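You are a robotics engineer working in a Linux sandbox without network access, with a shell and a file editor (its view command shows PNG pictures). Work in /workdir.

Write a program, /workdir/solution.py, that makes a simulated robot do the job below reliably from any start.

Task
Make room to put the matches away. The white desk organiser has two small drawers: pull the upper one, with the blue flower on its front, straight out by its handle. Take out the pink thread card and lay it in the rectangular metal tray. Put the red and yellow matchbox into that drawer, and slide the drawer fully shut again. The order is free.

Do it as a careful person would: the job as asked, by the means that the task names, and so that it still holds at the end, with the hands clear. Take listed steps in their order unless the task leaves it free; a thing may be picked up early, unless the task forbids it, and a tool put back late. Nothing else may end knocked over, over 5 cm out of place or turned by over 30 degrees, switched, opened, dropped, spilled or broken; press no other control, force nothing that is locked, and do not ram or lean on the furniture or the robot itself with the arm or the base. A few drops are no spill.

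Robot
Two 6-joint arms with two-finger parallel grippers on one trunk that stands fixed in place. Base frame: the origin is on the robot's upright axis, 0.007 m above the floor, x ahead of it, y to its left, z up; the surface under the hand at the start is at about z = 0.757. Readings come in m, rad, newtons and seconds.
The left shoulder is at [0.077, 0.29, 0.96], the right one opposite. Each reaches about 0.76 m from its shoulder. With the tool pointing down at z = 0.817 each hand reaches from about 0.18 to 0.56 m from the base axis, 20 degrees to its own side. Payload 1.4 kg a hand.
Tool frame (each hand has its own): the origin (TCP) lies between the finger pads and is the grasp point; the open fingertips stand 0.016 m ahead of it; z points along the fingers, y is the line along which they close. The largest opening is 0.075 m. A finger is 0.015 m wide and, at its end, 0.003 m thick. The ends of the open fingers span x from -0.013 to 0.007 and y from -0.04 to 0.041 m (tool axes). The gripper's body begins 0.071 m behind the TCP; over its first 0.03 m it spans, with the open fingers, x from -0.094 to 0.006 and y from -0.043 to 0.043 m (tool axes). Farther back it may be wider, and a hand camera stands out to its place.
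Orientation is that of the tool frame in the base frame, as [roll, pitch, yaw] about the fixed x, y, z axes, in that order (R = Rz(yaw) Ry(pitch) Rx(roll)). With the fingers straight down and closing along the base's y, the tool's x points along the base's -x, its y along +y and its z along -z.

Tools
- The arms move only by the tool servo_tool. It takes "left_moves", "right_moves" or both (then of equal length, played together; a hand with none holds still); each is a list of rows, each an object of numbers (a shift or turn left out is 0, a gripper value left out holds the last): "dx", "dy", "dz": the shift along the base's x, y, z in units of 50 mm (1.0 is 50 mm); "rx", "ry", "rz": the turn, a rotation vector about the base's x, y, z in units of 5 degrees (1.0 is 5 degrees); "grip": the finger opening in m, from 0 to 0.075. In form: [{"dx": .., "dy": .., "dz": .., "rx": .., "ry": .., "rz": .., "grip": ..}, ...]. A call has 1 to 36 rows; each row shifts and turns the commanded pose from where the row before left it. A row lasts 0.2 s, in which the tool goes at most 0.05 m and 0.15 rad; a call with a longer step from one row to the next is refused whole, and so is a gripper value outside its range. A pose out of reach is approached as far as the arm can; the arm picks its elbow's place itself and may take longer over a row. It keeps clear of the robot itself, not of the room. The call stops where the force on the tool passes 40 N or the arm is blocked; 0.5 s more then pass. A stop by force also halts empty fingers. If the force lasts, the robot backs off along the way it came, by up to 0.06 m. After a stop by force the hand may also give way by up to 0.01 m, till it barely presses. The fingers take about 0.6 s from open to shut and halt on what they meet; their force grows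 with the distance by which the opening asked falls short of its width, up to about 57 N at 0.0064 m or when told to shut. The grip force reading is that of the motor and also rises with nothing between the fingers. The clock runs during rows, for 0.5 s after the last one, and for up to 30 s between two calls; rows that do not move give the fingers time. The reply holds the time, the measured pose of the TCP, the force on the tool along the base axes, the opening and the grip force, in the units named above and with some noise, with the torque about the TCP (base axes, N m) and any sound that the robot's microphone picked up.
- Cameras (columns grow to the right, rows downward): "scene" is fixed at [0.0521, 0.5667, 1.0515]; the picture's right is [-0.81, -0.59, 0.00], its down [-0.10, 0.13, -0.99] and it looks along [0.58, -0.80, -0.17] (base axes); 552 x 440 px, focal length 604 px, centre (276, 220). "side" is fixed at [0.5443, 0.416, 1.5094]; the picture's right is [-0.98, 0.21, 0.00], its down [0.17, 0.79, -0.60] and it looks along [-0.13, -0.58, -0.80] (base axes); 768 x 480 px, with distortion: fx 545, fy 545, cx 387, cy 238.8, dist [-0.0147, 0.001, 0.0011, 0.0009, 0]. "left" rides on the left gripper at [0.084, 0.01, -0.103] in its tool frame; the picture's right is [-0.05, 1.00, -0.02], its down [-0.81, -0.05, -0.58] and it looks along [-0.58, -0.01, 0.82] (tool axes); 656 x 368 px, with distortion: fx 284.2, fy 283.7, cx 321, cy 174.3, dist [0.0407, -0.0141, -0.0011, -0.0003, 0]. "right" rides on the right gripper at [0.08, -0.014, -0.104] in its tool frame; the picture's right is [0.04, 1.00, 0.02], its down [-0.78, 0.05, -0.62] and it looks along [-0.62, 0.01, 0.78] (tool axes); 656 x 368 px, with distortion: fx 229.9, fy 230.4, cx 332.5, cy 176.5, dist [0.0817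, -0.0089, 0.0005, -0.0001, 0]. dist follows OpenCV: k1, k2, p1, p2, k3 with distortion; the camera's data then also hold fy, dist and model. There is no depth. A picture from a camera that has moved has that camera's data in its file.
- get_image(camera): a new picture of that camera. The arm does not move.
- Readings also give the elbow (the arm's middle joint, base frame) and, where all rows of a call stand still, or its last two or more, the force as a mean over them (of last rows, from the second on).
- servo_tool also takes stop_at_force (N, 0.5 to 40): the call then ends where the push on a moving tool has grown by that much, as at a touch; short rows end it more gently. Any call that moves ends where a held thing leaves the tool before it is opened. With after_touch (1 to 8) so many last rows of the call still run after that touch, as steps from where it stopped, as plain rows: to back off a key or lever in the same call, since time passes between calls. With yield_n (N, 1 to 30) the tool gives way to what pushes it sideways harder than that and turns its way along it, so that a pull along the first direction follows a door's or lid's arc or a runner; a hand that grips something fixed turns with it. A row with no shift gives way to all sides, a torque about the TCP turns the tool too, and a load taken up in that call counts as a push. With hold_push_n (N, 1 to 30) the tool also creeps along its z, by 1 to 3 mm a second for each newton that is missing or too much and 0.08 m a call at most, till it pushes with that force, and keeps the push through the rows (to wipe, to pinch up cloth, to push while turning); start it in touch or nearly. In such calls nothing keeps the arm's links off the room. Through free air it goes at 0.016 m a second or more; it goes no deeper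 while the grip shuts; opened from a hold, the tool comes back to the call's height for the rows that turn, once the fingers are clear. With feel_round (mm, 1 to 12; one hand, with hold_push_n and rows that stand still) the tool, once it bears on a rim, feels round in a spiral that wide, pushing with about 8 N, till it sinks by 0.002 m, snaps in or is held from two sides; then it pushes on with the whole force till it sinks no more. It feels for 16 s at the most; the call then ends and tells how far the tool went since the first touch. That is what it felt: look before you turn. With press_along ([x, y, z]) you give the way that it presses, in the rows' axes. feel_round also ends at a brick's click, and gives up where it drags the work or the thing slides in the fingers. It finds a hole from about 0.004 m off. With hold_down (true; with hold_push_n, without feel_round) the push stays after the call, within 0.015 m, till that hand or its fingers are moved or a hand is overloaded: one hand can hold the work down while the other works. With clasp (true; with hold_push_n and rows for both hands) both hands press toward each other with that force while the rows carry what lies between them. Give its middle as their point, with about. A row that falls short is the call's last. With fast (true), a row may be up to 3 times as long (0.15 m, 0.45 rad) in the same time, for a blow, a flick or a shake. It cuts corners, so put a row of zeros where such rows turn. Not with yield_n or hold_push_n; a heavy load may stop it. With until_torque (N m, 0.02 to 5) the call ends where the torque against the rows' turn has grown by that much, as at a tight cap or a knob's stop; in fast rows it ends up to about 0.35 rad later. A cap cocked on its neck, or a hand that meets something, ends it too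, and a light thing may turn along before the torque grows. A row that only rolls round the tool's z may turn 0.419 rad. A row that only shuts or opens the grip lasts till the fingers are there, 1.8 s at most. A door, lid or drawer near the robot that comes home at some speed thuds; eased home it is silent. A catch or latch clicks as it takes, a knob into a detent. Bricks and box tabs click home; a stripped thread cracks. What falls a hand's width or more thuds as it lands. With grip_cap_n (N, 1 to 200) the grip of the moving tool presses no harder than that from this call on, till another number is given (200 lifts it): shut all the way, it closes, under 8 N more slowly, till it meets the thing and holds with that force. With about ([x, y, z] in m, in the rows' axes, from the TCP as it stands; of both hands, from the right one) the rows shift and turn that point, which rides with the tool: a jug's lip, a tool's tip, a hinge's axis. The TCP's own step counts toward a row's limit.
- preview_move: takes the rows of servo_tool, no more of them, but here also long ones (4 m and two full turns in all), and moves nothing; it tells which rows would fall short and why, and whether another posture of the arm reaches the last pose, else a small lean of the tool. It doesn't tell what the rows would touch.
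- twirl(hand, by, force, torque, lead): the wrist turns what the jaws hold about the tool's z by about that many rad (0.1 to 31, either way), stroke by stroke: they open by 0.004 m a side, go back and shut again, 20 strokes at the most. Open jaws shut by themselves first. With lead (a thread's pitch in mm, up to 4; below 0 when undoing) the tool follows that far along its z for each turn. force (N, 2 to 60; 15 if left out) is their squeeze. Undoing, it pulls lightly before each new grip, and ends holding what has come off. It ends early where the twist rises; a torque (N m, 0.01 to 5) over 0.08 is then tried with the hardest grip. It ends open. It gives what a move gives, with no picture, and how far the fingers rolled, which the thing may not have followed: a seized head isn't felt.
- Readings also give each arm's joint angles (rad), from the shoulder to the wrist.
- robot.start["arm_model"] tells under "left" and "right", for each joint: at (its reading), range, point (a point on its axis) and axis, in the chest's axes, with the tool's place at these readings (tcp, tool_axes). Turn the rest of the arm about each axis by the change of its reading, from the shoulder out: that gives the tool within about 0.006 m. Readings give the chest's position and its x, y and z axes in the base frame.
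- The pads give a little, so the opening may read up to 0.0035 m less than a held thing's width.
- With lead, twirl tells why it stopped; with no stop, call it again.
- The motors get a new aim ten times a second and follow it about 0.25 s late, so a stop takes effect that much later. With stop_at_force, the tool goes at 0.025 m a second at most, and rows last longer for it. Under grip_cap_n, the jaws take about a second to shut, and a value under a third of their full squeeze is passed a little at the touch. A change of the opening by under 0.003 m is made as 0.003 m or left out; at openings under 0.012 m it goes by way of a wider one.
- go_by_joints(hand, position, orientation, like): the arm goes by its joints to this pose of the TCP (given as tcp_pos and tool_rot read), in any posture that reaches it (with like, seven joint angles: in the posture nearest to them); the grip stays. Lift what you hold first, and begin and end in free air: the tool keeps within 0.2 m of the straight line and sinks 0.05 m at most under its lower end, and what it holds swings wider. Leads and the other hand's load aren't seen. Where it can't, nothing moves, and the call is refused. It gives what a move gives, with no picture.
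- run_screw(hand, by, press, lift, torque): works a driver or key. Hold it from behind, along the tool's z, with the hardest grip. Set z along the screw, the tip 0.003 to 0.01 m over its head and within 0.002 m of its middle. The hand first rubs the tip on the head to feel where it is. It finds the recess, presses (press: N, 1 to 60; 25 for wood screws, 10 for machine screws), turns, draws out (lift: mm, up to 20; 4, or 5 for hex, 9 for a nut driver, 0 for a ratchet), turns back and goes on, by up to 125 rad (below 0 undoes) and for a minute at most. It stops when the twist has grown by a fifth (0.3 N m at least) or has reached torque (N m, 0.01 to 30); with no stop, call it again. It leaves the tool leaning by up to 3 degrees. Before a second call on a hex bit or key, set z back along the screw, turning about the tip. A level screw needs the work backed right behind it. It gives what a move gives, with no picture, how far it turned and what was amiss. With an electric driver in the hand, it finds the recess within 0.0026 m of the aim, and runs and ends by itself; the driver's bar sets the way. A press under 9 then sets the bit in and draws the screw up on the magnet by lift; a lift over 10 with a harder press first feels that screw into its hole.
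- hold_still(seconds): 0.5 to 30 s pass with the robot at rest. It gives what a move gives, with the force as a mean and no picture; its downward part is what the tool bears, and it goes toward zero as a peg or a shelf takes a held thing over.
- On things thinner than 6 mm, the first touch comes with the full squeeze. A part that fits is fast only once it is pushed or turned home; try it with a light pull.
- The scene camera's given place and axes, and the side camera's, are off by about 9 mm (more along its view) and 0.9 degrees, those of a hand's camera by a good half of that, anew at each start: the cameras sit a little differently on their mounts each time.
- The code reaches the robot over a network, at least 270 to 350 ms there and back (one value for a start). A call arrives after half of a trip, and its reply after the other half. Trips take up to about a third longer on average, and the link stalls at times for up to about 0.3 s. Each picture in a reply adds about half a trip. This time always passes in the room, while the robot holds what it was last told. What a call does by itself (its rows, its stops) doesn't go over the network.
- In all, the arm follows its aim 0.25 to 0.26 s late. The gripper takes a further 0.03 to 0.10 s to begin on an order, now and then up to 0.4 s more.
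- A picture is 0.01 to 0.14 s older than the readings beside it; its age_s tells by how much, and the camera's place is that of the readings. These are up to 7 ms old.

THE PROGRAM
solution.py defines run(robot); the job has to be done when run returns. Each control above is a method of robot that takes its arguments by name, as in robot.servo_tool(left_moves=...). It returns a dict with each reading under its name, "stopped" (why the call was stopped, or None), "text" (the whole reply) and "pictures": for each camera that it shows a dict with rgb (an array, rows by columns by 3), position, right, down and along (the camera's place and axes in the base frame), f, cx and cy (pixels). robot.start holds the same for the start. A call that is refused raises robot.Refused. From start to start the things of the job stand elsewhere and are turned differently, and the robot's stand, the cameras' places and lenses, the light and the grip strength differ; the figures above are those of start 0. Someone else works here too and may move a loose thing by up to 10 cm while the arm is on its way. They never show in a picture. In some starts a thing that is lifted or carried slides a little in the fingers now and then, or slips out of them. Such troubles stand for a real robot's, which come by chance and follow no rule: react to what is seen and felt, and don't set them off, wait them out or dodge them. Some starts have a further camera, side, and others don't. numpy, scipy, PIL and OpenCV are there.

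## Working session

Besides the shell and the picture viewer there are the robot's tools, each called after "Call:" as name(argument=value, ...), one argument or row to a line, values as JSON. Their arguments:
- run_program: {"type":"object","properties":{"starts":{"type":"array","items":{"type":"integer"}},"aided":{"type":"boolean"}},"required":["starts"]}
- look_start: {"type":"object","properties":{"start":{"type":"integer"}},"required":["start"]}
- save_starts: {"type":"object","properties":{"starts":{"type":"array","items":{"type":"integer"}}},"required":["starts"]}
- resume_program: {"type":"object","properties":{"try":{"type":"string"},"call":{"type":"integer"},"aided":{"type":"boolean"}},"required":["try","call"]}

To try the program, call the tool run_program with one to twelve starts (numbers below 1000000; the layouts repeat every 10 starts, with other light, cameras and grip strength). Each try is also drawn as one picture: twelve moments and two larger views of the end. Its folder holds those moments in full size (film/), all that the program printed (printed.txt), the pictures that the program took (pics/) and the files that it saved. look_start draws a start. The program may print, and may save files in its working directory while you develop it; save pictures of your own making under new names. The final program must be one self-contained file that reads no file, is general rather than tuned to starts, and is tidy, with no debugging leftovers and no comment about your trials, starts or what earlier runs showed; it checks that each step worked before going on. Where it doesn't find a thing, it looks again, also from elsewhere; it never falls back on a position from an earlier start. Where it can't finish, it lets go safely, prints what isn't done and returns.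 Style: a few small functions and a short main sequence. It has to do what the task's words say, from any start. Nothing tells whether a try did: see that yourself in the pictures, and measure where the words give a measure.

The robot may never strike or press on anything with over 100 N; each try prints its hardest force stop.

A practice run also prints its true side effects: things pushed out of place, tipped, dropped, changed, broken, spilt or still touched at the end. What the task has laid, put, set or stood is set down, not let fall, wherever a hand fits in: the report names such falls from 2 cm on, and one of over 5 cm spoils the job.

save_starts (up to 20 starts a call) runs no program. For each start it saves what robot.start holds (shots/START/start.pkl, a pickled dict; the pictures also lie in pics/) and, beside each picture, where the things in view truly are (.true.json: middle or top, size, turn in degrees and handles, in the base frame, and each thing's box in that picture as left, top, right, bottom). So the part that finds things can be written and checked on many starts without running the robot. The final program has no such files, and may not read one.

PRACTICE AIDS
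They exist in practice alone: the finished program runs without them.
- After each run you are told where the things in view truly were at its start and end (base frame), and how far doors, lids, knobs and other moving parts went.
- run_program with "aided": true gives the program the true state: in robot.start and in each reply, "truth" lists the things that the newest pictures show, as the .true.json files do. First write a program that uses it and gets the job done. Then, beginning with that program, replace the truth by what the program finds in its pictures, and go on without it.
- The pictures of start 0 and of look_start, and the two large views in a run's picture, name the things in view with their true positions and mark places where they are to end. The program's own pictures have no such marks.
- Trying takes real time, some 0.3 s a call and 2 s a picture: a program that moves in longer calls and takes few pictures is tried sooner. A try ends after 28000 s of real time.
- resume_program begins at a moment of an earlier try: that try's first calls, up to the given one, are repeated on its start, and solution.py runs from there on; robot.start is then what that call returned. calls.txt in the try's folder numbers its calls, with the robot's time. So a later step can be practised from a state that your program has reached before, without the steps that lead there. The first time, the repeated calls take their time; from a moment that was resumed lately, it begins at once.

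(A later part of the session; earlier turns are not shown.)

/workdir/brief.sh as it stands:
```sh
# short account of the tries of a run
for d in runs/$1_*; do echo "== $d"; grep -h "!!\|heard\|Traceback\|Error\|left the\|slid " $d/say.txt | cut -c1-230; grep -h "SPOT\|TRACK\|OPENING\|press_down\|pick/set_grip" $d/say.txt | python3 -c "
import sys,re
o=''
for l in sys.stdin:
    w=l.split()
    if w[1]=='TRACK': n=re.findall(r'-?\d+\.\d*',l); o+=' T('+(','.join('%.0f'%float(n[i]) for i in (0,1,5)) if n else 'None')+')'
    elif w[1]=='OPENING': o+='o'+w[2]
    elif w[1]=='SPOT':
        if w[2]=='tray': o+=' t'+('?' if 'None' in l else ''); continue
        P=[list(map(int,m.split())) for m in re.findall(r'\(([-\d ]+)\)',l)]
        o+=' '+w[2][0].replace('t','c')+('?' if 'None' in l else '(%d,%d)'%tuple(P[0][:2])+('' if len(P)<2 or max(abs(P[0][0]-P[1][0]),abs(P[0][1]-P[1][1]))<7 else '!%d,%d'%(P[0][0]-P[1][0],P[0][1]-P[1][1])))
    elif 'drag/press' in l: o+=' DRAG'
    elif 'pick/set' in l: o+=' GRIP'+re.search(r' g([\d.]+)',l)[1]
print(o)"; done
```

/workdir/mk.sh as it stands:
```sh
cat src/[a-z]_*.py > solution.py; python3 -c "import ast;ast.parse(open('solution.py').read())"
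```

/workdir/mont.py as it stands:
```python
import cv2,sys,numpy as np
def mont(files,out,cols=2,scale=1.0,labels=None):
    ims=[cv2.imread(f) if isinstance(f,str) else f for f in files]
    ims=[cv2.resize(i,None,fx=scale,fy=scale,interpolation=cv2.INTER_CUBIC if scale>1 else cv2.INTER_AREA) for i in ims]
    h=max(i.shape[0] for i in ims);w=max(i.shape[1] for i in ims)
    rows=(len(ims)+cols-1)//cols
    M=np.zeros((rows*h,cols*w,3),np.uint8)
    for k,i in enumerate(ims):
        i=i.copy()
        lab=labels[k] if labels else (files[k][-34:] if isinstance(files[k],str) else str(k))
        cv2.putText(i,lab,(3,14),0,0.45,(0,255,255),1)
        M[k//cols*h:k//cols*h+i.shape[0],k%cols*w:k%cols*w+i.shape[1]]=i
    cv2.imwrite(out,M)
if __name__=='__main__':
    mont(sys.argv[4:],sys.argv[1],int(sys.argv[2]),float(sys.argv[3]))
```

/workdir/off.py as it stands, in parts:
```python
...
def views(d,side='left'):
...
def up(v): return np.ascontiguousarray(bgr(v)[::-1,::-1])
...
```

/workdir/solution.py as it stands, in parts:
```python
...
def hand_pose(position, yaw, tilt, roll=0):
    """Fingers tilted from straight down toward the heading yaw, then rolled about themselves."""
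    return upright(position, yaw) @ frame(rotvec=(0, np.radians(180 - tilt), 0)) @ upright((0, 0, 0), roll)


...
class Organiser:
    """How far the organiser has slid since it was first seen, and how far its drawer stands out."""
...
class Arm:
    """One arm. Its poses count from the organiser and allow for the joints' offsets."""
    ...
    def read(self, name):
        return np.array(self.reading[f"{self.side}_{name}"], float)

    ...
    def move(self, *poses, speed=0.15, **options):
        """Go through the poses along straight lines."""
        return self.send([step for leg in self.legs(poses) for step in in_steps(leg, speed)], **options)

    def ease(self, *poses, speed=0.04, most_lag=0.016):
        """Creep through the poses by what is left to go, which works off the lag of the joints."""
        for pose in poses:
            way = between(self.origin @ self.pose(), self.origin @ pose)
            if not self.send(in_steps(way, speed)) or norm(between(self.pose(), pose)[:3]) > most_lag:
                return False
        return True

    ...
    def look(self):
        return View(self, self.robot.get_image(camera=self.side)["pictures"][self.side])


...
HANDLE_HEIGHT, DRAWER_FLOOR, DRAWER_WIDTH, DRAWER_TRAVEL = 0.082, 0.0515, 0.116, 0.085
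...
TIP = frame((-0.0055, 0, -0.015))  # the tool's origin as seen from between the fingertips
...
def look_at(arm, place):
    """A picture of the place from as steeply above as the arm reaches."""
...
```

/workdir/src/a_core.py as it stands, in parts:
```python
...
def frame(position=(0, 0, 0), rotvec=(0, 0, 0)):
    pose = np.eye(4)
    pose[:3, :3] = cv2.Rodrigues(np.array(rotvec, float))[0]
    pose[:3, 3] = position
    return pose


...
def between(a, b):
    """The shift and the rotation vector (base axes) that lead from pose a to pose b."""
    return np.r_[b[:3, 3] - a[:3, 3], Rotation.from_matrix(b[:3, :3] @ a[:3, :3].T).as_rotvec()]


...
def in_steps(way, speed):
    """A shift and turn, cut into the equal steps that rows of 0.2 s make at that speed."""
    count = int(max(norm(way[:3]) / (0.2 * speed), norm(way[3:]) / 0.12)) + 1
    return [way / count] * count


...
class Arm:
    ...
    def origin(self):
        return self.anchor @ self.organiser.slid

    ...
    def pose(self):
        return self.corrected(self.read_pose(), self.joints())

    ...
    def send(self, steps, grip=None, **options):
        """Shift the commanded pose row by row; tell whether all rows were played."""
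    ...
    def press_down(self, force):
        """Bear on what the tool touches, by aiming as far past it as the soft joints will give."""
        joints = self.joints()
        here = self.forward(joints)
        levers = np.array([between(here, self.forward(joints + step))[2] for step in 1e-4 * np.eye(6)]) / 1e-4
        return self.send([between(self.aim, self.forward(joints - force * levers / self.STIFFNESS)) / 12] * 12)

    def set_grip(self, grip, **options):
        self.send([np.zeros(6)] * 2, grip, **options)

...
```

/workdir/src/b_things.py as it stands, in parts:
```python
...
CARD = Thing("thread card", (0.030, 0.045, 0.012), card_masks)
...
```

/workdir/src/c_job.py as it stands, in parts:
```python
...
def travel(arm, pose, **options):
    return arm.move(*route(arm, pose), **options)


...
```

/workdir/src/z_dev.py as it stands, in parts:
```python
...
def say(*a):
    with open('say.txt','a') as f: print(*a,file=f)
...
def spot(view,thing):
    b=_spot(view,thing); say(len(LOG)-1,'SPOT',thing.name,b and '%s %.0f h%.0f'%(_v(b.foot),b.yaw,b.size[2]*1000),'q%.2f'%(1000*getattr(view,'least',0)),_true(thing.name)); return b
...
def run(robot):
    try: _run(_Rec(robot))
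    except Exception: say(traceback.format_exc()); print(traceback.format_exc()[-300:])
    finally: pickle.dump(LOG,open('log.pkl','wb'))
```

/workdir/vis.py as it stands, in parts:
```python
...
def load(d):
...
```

Call:
run_program(
  starts=[11,22,21,23,24,25],
  aided=true,
)

```text
start 11: the program ran to its end; ended at 281 s after 152 calls; force stops 0; side effects: none; picture: runs/013_start11/film.png
truly, at the start (base frame, m): upper organiser drawer middle [0.626, 0.163, 0.819], slid to 0.0 (shut 0.0, open 0.085); pink thread card middle [0.619, 0.156, 0.818], turned -78.0 degrees; candle tray top [0.463, -0.059, 0.764], turned 1.0 degrees; matchbox middle [0.453, 0.159, 0.77], turned -131.0 degrees; foil mould middle [0.387, 0.298, 0.763], turned -64.0 degrees; foil mould middle [0.269, 0.313, 0.763], turned 95.0 degrees; foil mould middle [0.362, 0.359, 0.763], turned -124.0 degrees; foil mould middle [0.438, 0.337, 0.763], turned 137.0 degrees; cooling tray middle [0.463, -0.059, 0.768], turned 1.0 degrees; tabbed wick middle [0.51, 0.302, 0.762], turned 153.0 degrees; foil mould middle [0.459, 0.374, 0.763], turned 18.0 degrees; tabbed wick middle [0.524, 0.3, 0.763], turned -9.0 degrees; foil mould middle [0.384, 0.43, 0.763], turned -70.0 degrees; tabbed wick middle [0.518, 0.311, 0.762], turned 40.0 degrees; foil mould middle [0.428, 0.415, 0.763], turned 54.0 degrees; tabbed wick middle [0.512, 0.341, 0.77], turned -5.0 degrees
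truly, at the end (base frame, m): upper organiser drawer middle [0.634, 0.165, 0.819], slid to 0.0 (shut 0.0, open 0.085); pink thread card middle [0.457, -0.064, 0.77], turned -133.0 degrees; candle tray top [0.463, -0.059, 0.764], turned 1.0 degrees; matchbox middle [0.625, 0.162, 0.822], turned -92.0 degrees; flower snow globe middle [0.624, 0.16, 0.91], turned -92.0 degrees; putty tube middle [0.646, 0.265, 0.916], turned -1.0 degrees; epoxy sachet middle [0.633, 0.287, 0.91], turned -2.0 degrees; tabbed wick middle [0.51, 0.302, 0.762], turned 153.0 degrees; tabbed wick middle [0.524, 0.3, 0.763], turned -9.0 degrees; super glue tube middle [0.62, 0.308, 0.914], turned -3.0 degrees; eraser middle [0.626, 0.178, 0.774], turned -100.0 degrees; foil mould middle [0.387, 0.298, 0.763], turned -64.0 degrees; lower organiser drawer middle [0.634, 0.165, 0.776], slid to 0.0 (shut 0.0, open 0.085); tabbed wick middle [0.518, 0.311, 0.762], turned 40.0 degrees; desk organiser middle [0.642, 0.081, 0.819], turned -92.0 degrees; foil mould middle [0.438, 0.337, 0.763], turned 137.0 degrees
truly, parts that move: upper organiser drawer slides from 0 (shut) to 85 (open) mm: 0 at the start, 0 to 84 on the way, 0 at the end; lower organiser drawer slides from 0 (shut) to 85 (open) mm: 0 at the start, 0 to 0 on the way, 0 at the end
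done

start 22: the program ran to its end; ended at 271 s after 136 calls; force stops 0; side effects: none; picture: runs/013_start22/film.png
truly, at the start (base frame, m): upper organiser drawer middle [0.626, 0.283, 0.828], slid to 0.0 (shut 0.0, open 0.085); pink thread card middle [0.62, 0.275, 0.827], turned -72.0 degrees; candle tray top [0.342, -0.023, 0.773], turned 135.0 degrees; matchbox middle [0.423, 0.167, 0.779], turned 161.0 degrees; upper organiser drawer top [0.632, 0.283, 0.819], turned -84.0 degrees; foil mould middle [0.378, 0.366, 0.773], turned -70.0 degrees; foil mould middle [0.276, 0.354, 0.773], turned 52.0 degrees; foil mould middle [0.327, 0.443, 0.773], turned -162.0 degrees; cooling tray middle [0.342, -0.023, 0.777], turned 135.0 degrees; foil mould middle [0.422, 0.431, 0.773], turned 146.0 degrees; foil mould middle [0.426, 0.482, 0.773], turned 25.0 degrees; foil mould middle [0.344, 0.529, 0.773], turned -63.0 degrees; foil mould middle [0.39, 0.519, 0.773], turned 61.0 degrees; tabbed wick middle [0.485, 0.417, 0.771], turned 160.0 degrees; tabbed wick middle [0.491, 0.427, 0.771], turned 47.0 degrees; tabbed wick middle [0.482, 0.456, 0.779], turned 2.0 degrees
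truly, at the end (base frame, m): upper organiser drawer middle [0.528, 0.277, 0.828], slid to 0.0849 (shut 0.0, open 0.085); pink thread card middle [0.549, 0.254, 0.827], turned -73.0 degrees; candle tray top [0.342, -0.023, 0.773], turned 135.0 degrees; matchbox middle [0.423, 0.167, 0.779], turned 161.0 degrees; upper organiser drawer top [0.533, 0.278, 0.819], turned -85.0 degrees; flower snow globe middle [0.606, 0.28, 0.919], turned -85.0 degrees; lower organiser drawer middle [0.612, 0.285, 0.785], slid to 0.0 (shut 0.0, open 0.085); desk organiser middle [0.631, 0.203, 0.828], turned -85.0 degrees; putty tube middle [0.624, 0.397, 0.925], turned 6.0 degrees; epoxy sachet middle [0.608, 0.417, 0.919], turned 5.0 degrees; tabbed wick middle [0.498, 0.417, 0.772], turned -2.0 degrees; tabbed wick middle [0.485, 0.417, 0.771], turned 160.0 degrees; super glue tube middle [0.593, 0.436, 0.924], turned 4.0 degrees; foil mould middle [0.378, 0.366, 0.773], turned -70.0 degrees; paper clip box middle [0.61, 0.147, 0.783], turned -85.0 degrees; tabbed wick middle [0.491, 0.427, 0.771], turned 47.0 degrees
truly, parts that move: upper organiser drawer slides from 0 (shut) to 85 (open) mm: 0 at the start, 0 to 84.9 on the way, 84.9 at the end; lower organiser drawer slides from 0 (shut) to 85 (open) mm: 0 at the start, 0 to 0 on the way, 0 at the end
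Not done: the thread card keeps slipping away

start 21: the program ran to its end; ended at 297 s after 151 calls; force stops 0; side effects: none; picture: runs/013_start21/film.png
truly, at the start (base frame, m): upper organiser drawer middle [0.626, 0.163, 0.821], slid to 0.0 (shut 0.0, open 0.085); pink thread card middle [0.619, 0.156, 0.82], turned -78.0 degrees; candle tray top [0.463, -0.059, 0.766], turned 1.0 degrees; matchbox middle [0.453, 0.159, 0.772], turned -131.0 degrees; foil mould middle [0.387, 0.298, 0.765], turned -64.0 degrees; foil mould middle [0.269, 0.313, 0.765], turned 95.0 degrees; foil mould middle [0.362, 0.359, 0.765], turned -124.0 degrees; foil mould middle [0.438, 0.337, 0.765], turned 137.0 degrees; tabbed wick middle [0.51, 0.302, 0.763], turned 153.0 degrees; tabbed wick middle [0.524, 0.3, 0.765], turned -9.0 degrees; foil mould middle [0.459, 0.374, 0.765], turned 18.0 degrees; tabbed wick middle [0.518, 0.311, 0.763], turned 40.0 degrees; flower snow globe middle [0.617, 0.159, 0.912], turned -90.0 degrees; tabbed wick middle [0.512, 0.341, 0.772], turned -5.0 degrees; tabbed wick middle [0.517, 0.357, 0.763], turned 94.0 degrees; foil mould middle [0.428, 0.415, 0.765], turned 54.0 degrees
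truly, at the end (base frame, m): upper organiser drawer middle [0.64, 0.161, 0.821], slid to 0.0007 (shut 0.0, open 0.085); pink thread card middle [0.459, -0.067, 0.772], turned -130.0 degrees; candle tray top [0.463, -0.059, 0.766], turned 1.0 degrees; matchbox middle [0.628, 0.161, 0.824], turned -95.0 degrees; flower snow globe middle [0.631, 0.158, 0.912], turned -95.0 degrees; putty tube middle [0.646, 0.265, 0.918], turned -1.0 degrees; epoxy sachet middle [0.633, 0.287, 0.912], turned -2.0 degrees; super glue tube middle [0.62, 0.308, 0.916], turned -3.0 degrees; tabbed wick middle [0.51, 0.302, 0.763], turned 153.0 degrees; tabbed wick middle [0.524, 0.3, 0.765], turned -9.0 degrees; tabbed wick middle [0.518, 0.311, 0.763], turned 40.0 degrees; eraser middle [0.635, 0.174, 0.776], turned -103.0 degrees; foil mould middle [0.387, 0.298, 0.765], turned -64.0 degrees; lower organiser drawer middle [0.641, 0.161, 0.778], slid to 0.0 (shut 0.0, open 0.085); desk organiser middle [0.645, 0.077, 0.821], turned -95.0 degrees; foil mould middle [0.438, 0.337, 0.765], turned 137.0 degrees
truly, parts that move: upper organiser drawer slides from 0 (shut) to 85 (open) mm: 0 at the start, 0 to 82 on the way, 0.7 at the end; lower organiser drawer slides from 0 (shut) to 85 (open) mm: 0 at the start, 0 to 0 on the way, 0 at the end
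done

start 23: the program ran to its end; ended at 234 s after 131 calls; force stops 0; side effects: none; picture: runs/013_start23/film.png
truly, at the start (base frame, m): upper organiser drawer middle [0.65, 0.144, 0.829], slid to 0.0 (shut 0.0, open 0.085); pink thread card middle [0.643, 0.136, 0.828], turned -74.0 degrees; candle tray top [0.486, -0.186, 0.774], turned 168.0 degrees; matchbox middle [0.295, -0.037, 0.78], turned -29.0 degrees; foil mould middle [0.358, 0.276, 0.774], turned 45.0 degrees; foil mould middle [0.461, 0.247, 0.774], turned -106.0 degrees; foil mould middle [0.425, 0.325, 0.774], turned -94.0 degrees; foil mould middle [0.477, 0.313, 0.774], turned 113.0 degrees; tabbed wick middle [0.535, 0.291, 0.772], turned 155.0 degrees; foil mould middle [0.481, 0.36, 0.774], turned 20.0 degrees; tabbed wick middle [0.548, 0.289, 0.773], turned -7.0 degrees; tabbed wick middle [0.541, 0.299, 0.772], turned 42.0 degrees; foil mould middle [0.404, 0.414, 0.774], turned -68.0 degrees; tabbed wick middle [0.535, 0.329, 0.78], turned -3.0 degrees; foil mould middle [0.449, 0.4, 0.774], turned 56.0 degrees; tabbed wick middle [0.539, 0.345, 0.771], turned 96.0 degrees
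truly, at the end (base frame, m): upper organiser drawer middle [0.651, 0.141, 0.829], slid to 0.0 (shut 0.0, open 0.085); pink thread card middle [0.493, -0.19, 0.78], turned -140.0 degrees; candle tray top [0.486, -0.186, 0.774], turned 168.0 degrees; matchbox middle [0.635, 0.114, 0.832], turned 0.0 degrees; flower snow globe middle [0.642, 0.137, 0.92], turned -90.0 degrees; foil mould middle [0.461, 0.247, 0.774], turned -106.0 degrees; eraser middle [0.644, 0.154, 0.784], turned -98.0 degrees; lower organiser drawer middle [0.651, 0.141, 0.786], slid to 0.0 (shut 0.0, open 0.085); tabbed wick middle [0.535, 0.291, 0.772], turned 155.0 degrees; epoxy sachet middle [0.657, 0.28, 0.92], turned 0.0 degrees; tabbed wick middle [0.548, 0.289, 0.773], turned -7.0 degrees; desk organiser middle [0.662, 0.058, 0.829], turned -90.0 degrees; super glue tube middle [0.644, 0.3, 0.925], turned -1.0 degrees; tabbed wick middle [0.541, 0.299, 0.772], turned 42.0 degrees; foil mould middle [0.477, 0.313, 0.774], turned 113.0 degrees; sponge middle [0.345, -0.422, 0.787]
truly, parts that move: upper organiser drawer slides from 0 (shut) to 85 (open) mm: 0 at the start, 0 to 85 on the way, 0 at the end; lower organiser drawer slides from 0 (shut) to 85 (open) mm: 0 at the start, 0 to 0 on the way, 0 at the end
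done

start 24: the program ran to its end; ended at 262 s after 139 calls; force stops 0; side effects: none; picture: runs/013_start24/film.png
truly, at the start (base frame, m): upper organiser drawer middle [0.632, 0.221, 0.827], slid to 0.0 (shut 0.0, open 0.085); pink thread card middle [0.625, 0.214, 0.826], turned -74.0 degrees; candle tray top [0.439, -0.071, 0.773], turned -135.0 degrees; matchbox middle [0.445, 0.17, 0.779], turned -166.0 degrees; upper organiser drawer top [0.638, 0.222, 0.818], turned -86.0 degrees; foil mould middle [0.313, 0.365, 0.772], turned 70.0 degrees; foil mould middle [0.408, 0.329, 0.772], turned -80.0 degrees; foil mould middle [0.383, 0.408, 0.772], turned -110.0 degrees; foil mould middle [0.428, 0.392, 0.772], turned 142.0 degrees; cooling tray middle [0.439, -0.071, 0.777], turned -135.0 degrees; foil mould middle [0.446, 0.43, 0.772], turned 23.0 degrees; tabbed wick middle [0.503, 0.363, 0.77], turned 159.0 degrees; foil mould middle [0.366, 0.479, 0.772], turned -65.0 degrees; foil mould middle [0.411, 0.468, 0.772], turned 60.0 degrees; tabbed wick middle [0.516, 0.363, 0.772], turned -4.0 degrees; tabbed wick middle [0.509, 0.373, 0.77], turned 45.0 degrees
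truly, at the end (base frame, m): upper organiser drawer middle [0.638, 0.222, 0.827], slid to 0.0 (shut 0.0, open 0.085); pink thread card middle [0.448, -0.092, 0.779], turned -135.0 degrees; candle tray top [0.439, -0.071, 0.773], turned -135.0 degrees; matchbox middle [0.632, 0.221, 0.83], turned -177.0 degrees; flower snow globe middle [0.629, 0.217, 0.918], turned -87.0 degrees; foil mould middle [0.408, 0.329, 0.772], turned -80.0 degrees; putty tube middle [0.642, 0.339, 0.924], turned 4.0 degrees; epoxy sachet middle [0.626, 0.36, 0.919], turned 3.0 degrees; tabbed wick middle [0.503, 0.363, 0.77], turned 159.0 degrees; eraser middle [0.63, 0.234, 0.783], turned -95.0 degrees; tabbed wick middle [0.516, 0.363, 0.772], turned -4.0 degrees; super glue tube middle [0.611, 0.379, 0.923], turned 2.0 degrees; lower organiser drawer middle [0.638, 0.222, 0.784], slid to 0.0 (shut 0.0, open 0.085); desk organiser middle [0.653, 0.139, 0.828], turned -87.0 degrees; tabbed wick middle [0.509, 0.373, 0.77], turned 45.0 degrees; foil mould middle [0.428, 0.392, 0.772], turned 142.0 degrees
truly, parts that move: upper organiser drawer slides from 0 (shut) to 85 (open) mm: 0 at the start, 0 to 84.9 on the way, 0 at the end; lower organiser drawer slides from 0 (shut) to 85 (open) mm: 0 at the start, 0 to 0 on the way, 0 at the end
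done

start 25: the program ran to its end; ended at 264 s after 138 calls; force stops 0; side effects: none; picture: runs/013_start25/film.png
truly, at the start (base frame, m): upper organiser drawer middle [0.644, 0.191, 0.826], slid to 0.0 (shut 0.0, open 0.085); pink thread card middle [0.637, 0.185, 0.825], turned -82.0 degrees; candle tray top [0.302, -0.053, 0.771], turned -173.0 degrees; matchbox middle [0.313, 0.181, 0.777], turned -176.0 degrees; cooling tray middle [0.302, -0.053, 0.775], turned -173.0 degrees; foil mould middle [0.297, 0.321, 0.77], turned 5.0 degrees; foil mould middle [0.379, 0.336, 0.77], turned -53.0 degrees; foil mould middle [0.406, 0.383, 0.77], turned -69.0 degrees; foil mould middle [0.467, 0.371, 0.77], turned 111.0 degrees; foil mould middle [0.4, 0.465, 0.77], turned -80.0 degrees; wax-filled foil mould middle [0.348, 0.503, 0.77], turned 91.0 degrees; foil mould middle [0.481, 0.415, 0.77], turned 17.0 degrees; foil mould middle [0.451, 0.457, 0.77], turned 53.0 degrees; tabbed wick middle [0.53, 0.342, 0.768], turned 152.0 degrees; tabbed wick middle [0.544, 0.34, 0.77], turned -10.0 degrees; foil mould middle [0.386, 0.519, 0.77], turned 126.0 degrees
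truly, at the end (base frame, m): upper organiser drawer middle [0.649, 0.183, 0.826], slid to 0.0002 (shut 0.0, open 0.085); pink thread card middle [0.313, -0.054, 0.777], turned -145.0 degrees; candle tray top [0.302, -0.053, 0.771], turned -173.0 degrees; matchbox middle [0.641, 0.185, 0.829], turned 170.0 degrees; flower snow globe middle [0.64, 0.181, 0.917], turned -99.0 degrees; putty tube middle [0.666, 0.303, 0.923], turned -2.0 degrees; epoxy sachet middle [0.652, 0.325, 0.917], turned -3.0 degrees; tabbed wick middle [0.53, 0.342, 0.768], turned 152.0 degrees; super glue tube middle [0.64, 0.346, 0.921], turned -4.0 degrees; tabbed wick middle [0.544, 0.34, 0.77], turned -10.0 degrees; eraser middle [0.645, 0.198, 0.781], turned -107.0 degrees; lower organiser drawer middle [0.65, 0.183, 0.783], slid to 0.0 (shut 0.0, open 0.085); tabbed wick middle [0.538, 0.351, 0.768], turned 39.0 degrees; desk organiser middle [0.647, 0.099, 0.826], turned -99.0 degrees; foil mould middle [0.467, 0.371, 0.77], turned 111.0 degrees; foil mould middle [0.379, 0.336, 0.77], turned -53.0 degrees
truly, parts that move: upper organiser drawer slides from 0 (shut) to 85 (open) mm: 0 at the start, 0 to 83.5 on the way, 0.2 at the end; lower organiser drawer slides from 0 (shut) to 85 (open) mm: 0 at the start, 0 to 0 on the way, 0 at the end
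done
```

```bash
cd /workdir && sh brief.sh 013
```

```text
== runs/013_start11
146 L push/ease t261 tip (3 -13 64) lag (4 -1 -6) F (-6 2 4) g0.0 0.1   heard: thud
 m(-129,-7) m(-124,-5) m(-123,-5) m? GRIP0.0 m(-154,38) m(-155,39) m(-152,41) GRIP34.7 m(-211,-1) T(-1,-0,0)o-2.0 T(0,0,0)o84.5 T(1,0,-0)o85.0 c(-46,-7) c(-44,-6) GRIP44.4 t? t t c(-115,-233) t m(-211,-1) m(-211,0) GRIP34.7 T(-0,0,0)o85.0 T(1,1,-0)o85.5 m(-43,-3) T(-1,-0,0)o84.5 T(6,2,-1)o-2.0
== runs/013_start21
 m(-128,-8) m(-127,-4) m(-126,-4) m(-123,-3) GRIP34.7 m(-214,-1) T(-1,0,-0)o-0.5 T(-2,-0,1)o83.0 T(0,0,-0)o83.5 c(-42,-6) c(-41,-7) GRIP44.9 t t c(-113,-235) t m(-211,2) m(-208,3) GRIP34.7 T(0,0,-0)o83.5 T(-0,0,-0)o83.5 m(-44,-1) T(0,-0,0)o83.0 T(15,1,-5)o8.0 T(1,1,0)o-0.5
== runs/013_start22
 m? m(-162,-99) m(-161,-100) T(-1,-0,0)o-3.0 T(-1,-0,-1)o83.0 T(0,0,-0)o84.5 c(-17,-25) DRAG T(-1,1,0)o85.0 c(-17,-25) DRAG T(-2,0,0)o84.5 c(-17,-25) DRAG T(-1,0,0)o85.0 c(-17,-25) DRAG T(-2,1,0)o85.0 c(-17,-24) DRAG T(-2,0,0)o85.0 c(-17,-24) DRAG T(-2,1,0)o85.0 c(-17,-24) DRAG T(-1,0,0)o85.5 c(-17,-24) DRAG
== runs/013_start23
 m(-320,-153) m(-318,-152) T(-0,1,0)o-1.0 T(-2,0,-1)o85.5 T(0,0,-0)o86.5 c(-47,-7) c(-46,-9) GRIP45.0 t? t? t t c(-113,-347)!8,-22 t m(-314,-159) m(-310,-164) GRIP49.6 T(-0,-0,0)o86.0 T(0,-0,-0)o86.5 m(-48,1) T(0,0,0)o86.0 T(4,1,-3)o-1.0
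== runs/013_start24
 m(-145,-43) m(-143,-40) m(-143,-40) m(-144,-41) GRIP49.6 m(-208,-4) T(0,-0,-0)o-1.5 T(1,0,-0)o85.0 T(0,0,-0)oNone c(-47,-6) c(-45,-6) GRIP44.4 t t c(-150,-313)!6,-13 t m(-209,-4) m(-207,-2) GRIP49.6 T(0,1,-0)oNone T(0,0,-0)oNone m(-44,0) T(-0,-0,0)o86.0 T(5,1,-1)o-1.5
== runs/013_start25
 m(-283,-34) m(-281,-36) T(-0,-0,-0)o-0.5 T(-1,-1,-0)o84.0 T(0,1,-0)o85.0 c(-44,-7) c(-43,-7) GRIP44.5 t t c(-258,-278)!4,-10 t m(-279,-38) m(-282,-39) GRIP49.8 T(-0,0,-0)o84.5 T(-0,-0,0)o84.0 m(-44,0) T(1,0,-0)o84.0 T(8,2,-3)o2.5 T(-2,-4,-2)o-0.5
```

```bash
cd /workdir && grep -m1 -A10 "SPOT thread" runs/013_start22/say.txt | cut -c1-100; echo;  grep -m1 -A13 "SPOT match" runs/013_start11/say.txt | tail -10| cut -c1-100; echo; grep -m1 -B3 -A10 "slide_drawer/push" runs/013_start21/say.txt | cut -c1-100; echo; grep -m1 -B1 -A4 "slide_drawer/push" runs/013_start25/say.txt | cut -c1-100; grep "SPOT match\|HELD" runs/013_start23/say.txt | tail -3
```

```text
51 SPOT thread card (-17 -25 52) 12 h12 q0.89 true (-17 -25 58) 11 tilt 0
53 L pick/drag t108 tip (-20 -25 121) lag (1 0 -3) F (-7 1 -0) g0.0 41.7  
54 L drag/ease t110 tip (-18 -24 97) lag (-0 -1 -6) F (-0 -1 2) g0.0 41.7  
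55 L drag/ease t111 tip (-19 -24 78) lag (-1 -1 -6) F (-0 -1 2) g0.0 42.0  
56 L drag/ease t112 tip (-19 -25 66) lag (-1 -1 -7) F (-1 1 3) g0.0 41.9  
57 L drag/press_down t115 tip (-21 -24 63) lag (-10 0 -15) F (2 -1 1) g0.0 42.0  
58 L pick/drag t118 tip (-49 -2 57) lag (-9 3 -9) F (4 -2 -0) g0.0 41.4  
59 L pick/drag t121 tip (-49 0 111) lag (3 -0 6) F (-1 1 -3) g0.0 42.1  
60 L bring/set_grip t122 tip (-49 1 112) lag (3 -1 5) F (0 -0 -3) g74.9 0.0  
61 L find/look_at t125 tip (-86 -0 182) lag (4 0 -3) F (-7 1 -3) g74.9 0.1  
62 TRACK [-1.3  0.6 -0.9 -0.2  0.1  0. ]

28 L find/look_at t48 tip (-176 13 125) lag (1 -0 0) F (-4 1 -1) g75.0 0.1  
29 SPOT matchbox (-123 -5 0) 138 h20 q0.60 true (-123 -4 10) 139 tilt 0
31 L bring/pick t51 tip (-122 -6 44) lag (1 -0 -2) F (-5 2 1) g75.0 0.1  
32 SPOT matchbox None q2.50 true (-150 40 10) 138 tilt 0
33 L pick/ease t53 tip (-118 -6 32) lag (-2 -0 -4) F (-1 -1 2) g75.0 0.0  
34 L pick/ease t55 tip (-123 -5 13) lag (-2 -1 -3) F (-2 0 2) g75.0 0.1  
35 L pick/ease t56 tip (-121 -7 3) lag (-3 -1 -4) F (0 -0 3) g75.0 0.2  
36 L pick/set_grip t62 tip (-122 -7 2) lag (-1 -1 -3) F (-3 0 1) g0.0 0.1  
37 L bring/pick t64 tip (-125 -5 35) lag (4 -1 7) F (-0 -1 -2) g0.0 0.0  
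38 L bring/set_grip t66 tip (-125 -5 35) lag (4 -2 7) F (-0 -0 -1) g75.0 0.0  

124 R slide_drawer/ease t225 tip (66 -212 67) lag (2 2 -2) F (-4 -3 2) g0.0 44.1  
125 R slide_drawer/ease t226 tip (70 -211 62) lag (-0 1 -7) F (-0 -1 3) g0.0 43.8  
126 R slide_drawer/press_down t229 tip (66 -212 54) lag (-87 -40 -144) F (-5 -2 16) g0.0 43.8  
127 L slide_drawer/push t233 tip (-114 -14 65) lag (1 -1 -2) F (-1 0 2) g20.7 0.0  
128 L push/ease t235 tip (-100 -16 64) lag (2 0 -3) F (-3 2 3) g0.0 0.0  
129 L push/ease t237 tip (-67 -9 65) lag (9 -5 -4) F (-7 4 4) g0.0 0.4  
130 L push/ease t239 tip (-10 -12 66) lag (9 -7 -6) F (-8 3 4) g0.0 0.4  
131 L push/ease t242 tip (3 -13 65) lag (9 -8 -8) F (-8 3 4) g0.0 0.1  
132 L slide_drawer/push t246 tip (-134 7 143) lag (3 -1 6) F (3 -3 -2) g0.0 0.0  
133 R shut_drawer/slide_drawer t250 tip (66 -215 76) lag (2 3 10) F (1 0 -2) g0.0 43.6  
134 R shut_drawer/slide_drawer t253 tip (-90 -290 169) lag (-2 -2 -2) F (5 2 -2) g0.0 43.3  
135 L slide_drawer/inspect_drawer t256 tip (-109 2 145) lag (3 -2 -0) F (-5 2 -1) g74.9 0.1  
136 TRACK [14.8  1.2 -0.7 -0.2  0.3 -5.4]
136 OPENING 8.0 0.009

113 R slide_drawer/press_down t196 tip (65 -213 52) lag (-87 -44 -148) F (-6 -2 16) g0.0 41.8  
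114 L slide_drawer/push t201 tip (-115 -15 62) lag (1 -0 1) F (0 1 3) g13.7 0.1  
115 L push/ease t202 tip (-102 -16 66) lag (3 1 -2) F (-2 1 6) g0.0 16.4  
116 L push/ease t204 tip (-66 -11 66) lag (8 -3 -5) F (-8 3 5) g0.0 16.7  
117 L push/ease t207 tip (-9 -13 67) lag (7 -4 -8) F (-8 1 2) g0.0 16.5  
118 L push/ease t209 tip (3 -14 64) lag (7 -5 -10) F (-8 3 5) g0.0 16.4  
96 SPOT matchbox (-310 -164 0) 58 h20 q0.57 true (-311 -162 10) 58 tilt 0
106 HELD card true (-121 -325 10) 127 tilt 0 box true (-48 -2 118) 91 tilt 22
114 SPOT matchbox (-48 1 52) 90 h20 q0.60 true (-45 2 62) 90 tilt 0
```

```bash
cd /workdir && sed -n '50,53p' runs/013_start22/calls.txt | cut -c1-100; cat > res.py <<'E'
"build a solution.py that restores the calibration of a try at a call and then runs test code"
import sys,pickle,glob
d,k,code=sys.argv[1],int(sys.argv[2]),open(sys.argv[3]).read()
r=pickle.load(open(f'runs/{d}/log.pkl','rb'))[k+1][1]
src=''.join(open(f).read() for f in sorted(glob.glob('src/[a-y]_*.py')))
src+='\n\ndef run(robot):\n    organiser = Organiser()\n    left, right = Arm(robot, "left", organiser), Arm(robot, "right", organiser)\n'
for s in ('left','right'):
    src+=f'    {s}.offsets,{s}.mount_error,{s}.anchor=map(np.array,{[r["calib"+s][0].tolist(),r["calib"+s][1].tolist(),r["origin"+s].tolist()]})\n'
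src+=''.join('    '+l+'\n' for l in code.split('\n'))+open('src/z_dev.py').read()
open('solution.py','w').write(src)
E
cat > x1.py <<'E'
organiser.opening=0.084
look_at(left,(-0.04,0,DRAWER_FLOOR))
for y in (-0.010,-0.016,-0.022):
    way=[hand_pose((-0.05,y,DRAWER_FLOOR+0.003+h),0,36)@TIP for h in (0.052,0.028,0.02,0.01,0)]
    left.move(way[0],grip=0.06); left.ease(*way[1:]); left.look(); left.move(way[0])
E
python3 res.py 013_start22 51 x1.py
```

```text
50 103.8 s servo_tool
51 104.2 s get_image
52 104.9 s preview_move
53 107.9 s servo_tool
```

Call:
resume_program(
  try="013_start22",
  call=51,
  aided=true,
)

```text
start 22: the program ran to its end; ended at 132 s after 23 calls; force stops 0; side effects: none; picture: runs/014_start22/film.png
truly, at the start (base frame, m): upper organiser drawer middle [0.626, 0.283, 0.828], slid to 0.0 (shut 0.0, open 0.085); pink thread card middle [0.62, 0.275, 0.827], turned -72.0 degrees; candle tray top [0.342, -0.023, 0.773], turned 135.0 degrees; matchbox middle [0.423, 0.167, 0.779], turned 161.0 degrees; upper organiser drawer top [0.632, 0.283, 0.819], turned -84.0 degrees; foil mould middle [0.378, 0.366, 0.773], turned -70.0 degrees; foil mould middle [0.276, 0.354, 0.773], turned 52.0 degrees; foil mould middle [0.327, 0.443, 0.773], turned -162.0 degrees; cooling tray middle [0.342, -0.023, 0.777], turned 135.0 degrees; foil mould middle [0.422, 0.431, 0.773], turned 146.0 degrees; foil mould middle [0.426, 0.482, 0.773], turned 25.0 degrees; foil mould middle [0.344, 0.529, 0.773], turned -63.0 degrees; foil mould middle [0.39, 0.519, 0.773], turned 61.0 degrees; tabbed wick middle [0.485, 0.417, 0.771], turned 160.0 degrees; tabbed wick middle [0.491, 0.427, 0.771], turned 47.0 degrees; tabbed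 wick middle [0.482, 0.456, 0.779], turned 2.0 degrees
truly, at the end (base frame, m): upper organiser drawer middle [0.541, 0.274, 0.828], slid to 0.0842 (shut 0.0, open 0.085); pink thread card middle [0.561, 0.25, 0.827], turned -73.0 degrees; candle tray top [0.342, -0.023, 0.773], turned 135.0 degrees; matchbox middle [0.423, 0.167, 0.779], turned 161.0 degrees; upper organiser drawer top [0.547, 0.274, 0.819], turned -85.0 degrees; flower snow globe middle [0.616, 0.276, 0.919], turned -85.0 degrees; lower organiser drawer middle [0.625, 0.281, 0.785], slid to 0.0 (shut 0.0, open 0.085); desk organiser middle [0.643, 0.199, 0.828], turned -85.0 degrees; paper clip box middle [0.621, 0.143, 0.783], turned -85.0 degrees; putty tube middle [0.624, 0.397, 0.925], turned 6.0 degrees; epoxy sachet middle [0.608, 0.417, 0.919], turned 5.0 degrees; tabbed wick middle [0.498, 0.417, 0.772], turned -2.0 degrees; clear card case middle [0.671, 0.148, 0.824], turned -85.0 degrees; tabbed wick middle [0.485, 0.417, 0.771], turned 160.0 degrees; super glue tube middle [0.593, 0.436, 0.924], turned 4.0 degrees; blue gel pen middle [0.72, 0.26, 0.841], turned -84.0 degrees
truly, parts that move: upper organiser drawer slides from 0 (shut) to 85 (open) mm: 0 at the start, 0 to 84.2 on the way, 84.2 at the end; lower organiser drawer slides from 0 (shut) to 85 (open) mm: 0 at the start, 0 to 0 on the way, 0 at the end
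```

```bash
cd /workdir && sh mk.sh; cut -c1-70 runs/014*/say.txt
```

```text
1 L look_at t107 tip (-82 0 178) lag (-1 -0 2) F (-8 -0 -3) g74.6 0.1 
2 TRACK [ 0.2 -0.3 -1.1 -0.2 -0.   0. ]
2 OPENING 84.5 0.0842
3 L  t109 tip (-48 -9 110) lag (-2 -1 -3) F (1 0 2) g59.8 0.0  
4 L ease t110 tip (-50 -11 83) lag (-2 0 -4) F (-1 1 2) g59.8 0.1  
5 L ease t112 tip (-50 -11 74) lag (-2 1 -3) F (0 -1 2) g59.8 0.1  
6 L ease t113 tip (-52 -10 62) lag (-0 1 -1) F (-6 1 1) g59.8 0.0  
7 L ease t114 tip (-49 -10 57) lag (-1 1 -4) F (-0 -0 2) g59.8 0.0  
9 L  t116 tip (-52 -10 99) lag (2 1 8) F (0 0 -2) g59.8 0.0  
10 L  t117 tip (-53 -15 99) lag (2 -1 8) F (-1 2 -2) g59.8 0.1  
11 L ease t118 tip (-46 -18 93) lag (-1 0 -4) F (1 -0 3) g59.8 0.1  
12 L ease t120 tip (-50 -16 75) lag (-2 1 -4) F (1 0 3) g59.8 0.0  
13 L ease t121 tip (-50 -16 64) lag (-1 1 -4) F (0 0 2) g59.8 0.0  
14 L ease t122 tip (-51 -16 54) lag (-1 1 -3) F (-1 1 3) g59.8 0.2  
16 L  t124 tip (-53 -15 97) lag (3 -1 10) F (-0 1 -2) g59.8 0.0  
17 L  t125 tip (-53 -22 99) lag (3 -0 8) F (-1 1 -2) g59.8 0.1  
18 L ease t127 tip (-47 -23 94) lag (-0 0 -4) F (0 0 2) g59.8 0.1  
19 L ease t128 tip (-50 -22 75) lag (-0 1 -4) F (0 1 2) g59.8 0.1  
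20 L ease t129 tip (-50 -21 65) lag (-0 0 -4) F (-3 2 4) g59.8 0.2  
21 L ease t131 tip (-46 -21 59) lag (-4 -1 -9) F (1 1 3) g59.8 0.0  
23 L  t132 tip (-52 -20 97) lag (2 -1 9) F (-0 1 -2) g59.8 0.1  
```

```bash
cd /workdir && cat > t15.py <<'E'
from off import *
arm,V=views('runs/014_start22')
mont([up(v)[60:330,90:590] for v in V[2:]],'v/a.png',2,1.25)
E
python3 t15.py; python3 - <<'E'
import pickle
for t,r in pickle.load(open('/workdir/runs/014_start22/log.pkl','rb')):
    if r.get('pictures'): print([x['centre'] for x in r['truth'] if x['name']=='upper organiser drawer' and 'centre' in x])
E
```

```text
[[0.541, 0.274, 0.828]]
[[0.541, 0.274, 0.828]]
[[0.541, 0.274, 0.828]]
[[0.541, 0.274, 0.828]]
[[0.541, 0.274, 0.828]]
```

View /workdir/v/a.png

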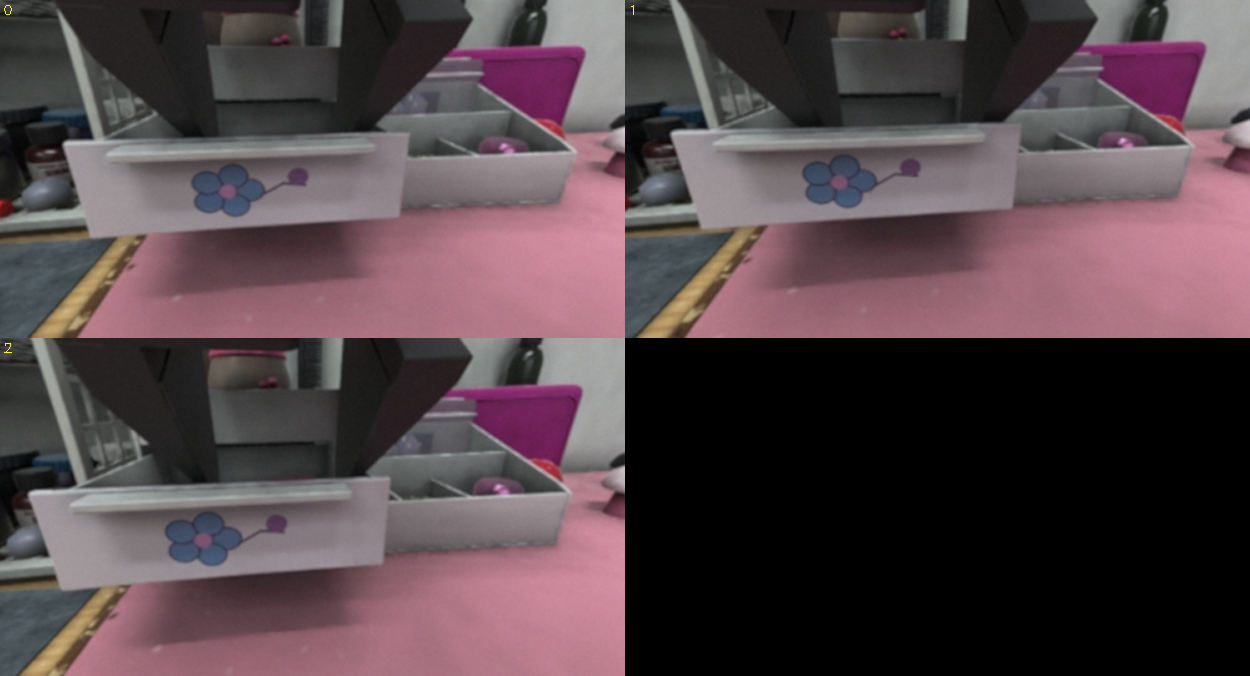

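```bash
cd /workdir && cat > x1.py <<'E'
organiser.opening=0.084
D=(-0.04,0,DRAWER_FLOOR)
way=[hand_pose((-0.05,-0.008,DRAWER_FLOOR+0.004+h),0,36)@TIP for h in (0.052,0.028,0.01,0)]
left.move(way[0],grip=0.06); left.ease(*way[1:])
for k in range(1,8):
    left.ease(frame((0,-0.003*k,0))@way[-1]); left.look(); say(TR['upper organiser drawer']['handles'])
left.move(way[-1],way[0])
for tilt,roll,f,off in ((36,-90,3,-0.002),(40,0,3,-0.008),(49,0,1,-0.002)):
    box=spot(look_at(left,D),CARD)
    way=[hand_pose(box.foot+(off-0.4*h,0,0.014+h),0,tilt,roll)@TIP for h in (0.052,0.028,0.012,0)]
    shift=frame((-0.008,0,0))
    travel(left,way[0],grip=0); left.ease(*way[1:]); left.press_down(f)
    left.send(in_steps(between(left.origin, left.origin @ shift), 0.01)); left.move(*[shift@p for p in way[::-1]],speed=0.06); left.set_grip(0.075)
spot(look_at(left,D),CARD)
E
python3 res.py 013_start22 51 x1.py
```

```text
(no output)
```

Call:
resume_program(
  try="013_start22",
  call=51,
  aided=true,
)

```text
start 22: the program ran to its end; ended at 190 s after 51 calls; force stops 0; side effects: none; picture: runs/015_start22/film.png
truly, at the start (base frame, m): upper organiser drawer middle [0.626, 0.283, 0.828], slid to 0.0 (shut 0.0, open 0.085); pink thread card middle [0.62, 0.275, 0.827], turned -72.0 degrees; candle tray top [0.342, -0.023, 0.773], turned 135.0 degrees; matchbox middle [0.423, 0.167, 0.779], turned 161.0 degrees; upper organiser drawer top [0.632, 0.283, 0.819], turned -84.0 degrees; foil mould middle [0.378, 0.366, 0.773], turned -70.0 degrees; foil mould middle [0.276, 0.354, 0.773], turned 52.0 degrees; foil mould middle [0.327, 0.443, 0.773], turned -162.0 degrees; cooling tray middle [0.342, -0.023, 0.777], turned 135.0 degrees; foil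 mould middle [0.422, 0.431, 0.773], turned 146.0 degrees; foil mould middle [0.426, 0.482, 0.773], turned 25.0 degrees; foil mould middle [0.344, 0.529, 0.773], turned -63.0 degrees; foil mould middle [0.39, 0.519, 0.773], turned 61.0 degrees; tabbed wick middle [0.485, 0.417, 0.771], turned 160.0 degrees; tabbed wick middle [0.491, 0.427, 0.771], turned 47.0 degrees; tabbed wick middle [0.482, 0.456, 0.779], turned 2.0 degrees
truly, at the end (base frame, m): upper organiser drawer middle [0.54, 0.266, 0.828], slid to 0.0842 (shut 0.0, open 0.085); pink thread card middle [0.554, 0.243, 0.827], turned -72.0 degrees; candle tray top [0.342, -0.023, 0.773], turned 135.0 degrees; matchbox middle [0.423, 0.167, 0.779], turned 161.0 degrees; upper organiser drawer top [0.546, 0.267, 0.819], turned -84.0 degrees; flower snow globe middle [0.615, 0.271, 0.919], turned -84.0 degrees; putty tube middle [0.624, 0.397, 0.925], turned 6.0 degrees; epoxy sachet middle [0.608, 0.417, 0.919], turned 5.0 degrees; super glue tube middle [0.593, 0.436, 0.924], turned 4.0 degrees; desk organiser middle [0.643, 0.194, 0.828], turned -84.0 degrees; lower organiser drawer middle [0.623, 0.276, 0.785], slid to 0.0 (shut 0.0, open 0.085); tabbed wick middle [0.498, 0.417, 0.772], turned -2.0 degrees; tabbed wick middle [0.485, 0.417, 0.771], turned 160.0 degrees; foil mould middle [0.378, 0.366, 0.773], turned -70.0 degrees; white spray bottle middle [0.642, 0.453, 0.968], turned -103.0 degrees; green oil bottle cap middle [0.734, 0.304, 0.98], turned -96.0 degrees
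truly, parts that move: upper organiser drawer slides from 0 (shut) to 85 (open) mm: 0 at the start, 0 to 84.2 on the way, 84.2 at the end; lower organiser drawer slides from 0 (shut) to 85 (open) mm: 0 at the start, 0 to 0 on the way, 0 at the end
```

```bash
cd /workdir && sh mk.sh; grep -v "look_at\|OPENING\|set_grip" runs/015*/say.txt | tail -n +4 | grep -v "ease.* [789][0-9]) lag" | cut -c1-72
```

```text
4 L ease t110 tip (-51 -9 55) lag (-1 0 -3) F (-1 0 2) g59.8 0.1  
5 L ease t111 tip (-50 -10 54) lag (-1 -0 -2) F (4 -1 0) g59.8 0.0  
[[0.485, 0.27, 0.851]]
7 L ease t113 tip (-51 -14 54) lag (0 -1 -0) F (1 1 0) g59.8 0.0  
[[0.485, 0.27, 0.851]]
9 L ease t114 tip (-51 -17 55) lag (1 -0 0) F (-4 2 0) g59.8 0.0  
[[0.485, 0.27, 0.851]]
11 L ease t116 tip (-49 -19 57) lag (0 -1 -1) F (-1 1 2) g59.8 0.1  
[[0.485, 0.27, 0.851]]
13 L ease t118 tip (-50 -20 57) lag (0 -4 -2) F (1 1 0) g59.5 0.1  
[[0.485, 0.27, 0.851]]
15 L ease t119 tip (-49 -21 57) lag (-0 -9 -3) F (-1 2 3) g59.8 0.1  
[[0.485, 0.269, 0.851]]
17 L ease t121 tip (-49 -29 57) lag (-1 -9 -4) F (-2 2 3) g59.5 0.0  
[[0.484, 0.26, 0.851]]
19 L  t123 tip (-52 -8 99) lag (1 -0 9) F (-1 -1 -3) g59.8 0.1  
21 TRACK [-1.5 -7.3 -1.1 -0.3  0.1  1.5]
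21 SPOT thread card (-17 -25 52) 12 h12 q0.86 true (-16 -24 58) 12 tilt 
22 L  t132 tip (-40 -27 119) lag (0 3 -1) F (-6 0 0) g0.0 12.9  
25 L ease t136 tip (-18 -25 66) lag (4 2 2) F (-4 0 1) g0.0 13.1  
26 L press_down t139 tip (-18 -25 63) lag (-13 2 -16) F (0 -0 3) g0.0 13
27 L  t141 tip (-20 -26 64) lag (-19 2 -16) F (4 0 1) g0.0 13.7  
28 L  t144 tip (-46 -26 112) lag (-2 0 6) F (3 1 -1) g0.0 12.9  
31 TRACK [-0.5  0.5 -0.7 -0.2  0.1  0.2]
31 SPOT thread card (-20 -25 52) 10 h12 q0.89 true (-19 -25 58) 12 tilt 
32 L  t154 tip (-50 -26 118) lag (1 1 -0) F (-0 -1 -0) g0.0 43.5  
35 L ease t158 tip (-26 -26 68) lag (-2 3 -4) F (1 -0 3) g0.0 43.2  
36 L press_down t162 tip (-30 -27 63) lag (-9 3 -11) F (-0 1 3) g0.0 43.
37 L  t163 tip (-30 -28 63) lag (-16 3 -11) F (4 0 3) g0.0 42.5  
38 L  t166 tip (-58 -25 110) lag (0 0 8) F (3 1 -3) g0.0 43.3  
41 TRACK [ 0.1 -0.2 -0.8 -0.3  0.  -0. ]
41 SPOT thread card (-22 -24 52) 12 h12 q0.83 true (-22 -25 58) 12 tilt 
42 L  t174 tip (-49 -26 119) lag (3 2 -2) F (-3 1 1) g3.2 0.1  
45 L ease t178 tip (-23 -24 65) lag (2 3 0) F (-7 0 0) g0.0 41.9  
46 L press_down t181 tip (-25 -25 64) lag (-3 2 -5) F (-1 1 1) g0.0 42.4
47 L  t183 tip (-28 -26 64) lag (-8 2 -5) F (1 0 1) g0.0 42.0  
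48 L  t185 tip (-53 -26 111) lag (-2 2 7) F (3 -1 -2) g0.0 42.0  
51 TRACK [ 0.3 -0.  -1.  -0.3  0.1 -0.1]
51 SPOT thread card (-23 -24 52) 12 h12 q0.92 true (-22 -25 58) 12 tilt 
```

```bash
cd /workdir && cat > x1.py <<'E'
organiser.opening=0.084
D=(-0.04,0,DRAWER_FLOOR)
for tilt,roll,f,off,sh in ((36,-90,3,-0.002,(-14,10)),(40,-90,3,-0.002,(20,0)),(40,-90,3,-0.009,(-15,12)),(40,90,3,-0.002,(20,10)),(36,90,2,-0.006,(-25,0)),(44,0,3,-0.002,(-10,-10)),(36,0,3,-0.002,(8,-15)),(40,0,3,-0.002,(-12,15))):
    box=spot(look_at(left,D),CARD); say('VAR',tilt,roll,f,off,sh)
    way=[hand_pose(box.foot+(off-0.4*h,0,0.014+h),0,tilt,roll)@TIP for h in (0.052,0.028,0.012,0)]
    shift=frame((sh[0]/1000,sh[1]/1000,0))
    travel(left,way[0],grip=0); left.ease(*way[1:]); left.press_down(f)
    for _ in range(2):
        left.send(in_steps(between(left.origin@left.pose(), left.origin @ shift@way[-1])*[1,1,0,0,0,0], 0.02))
    left.move(*[shift@p for p in way[::-1]],speed=0.06); left.set_grip(0.075)
spot(look_at(left,D),CARD)
E
python3 res.py 013_start22 51 x1.py
```

```text
(no output)
```

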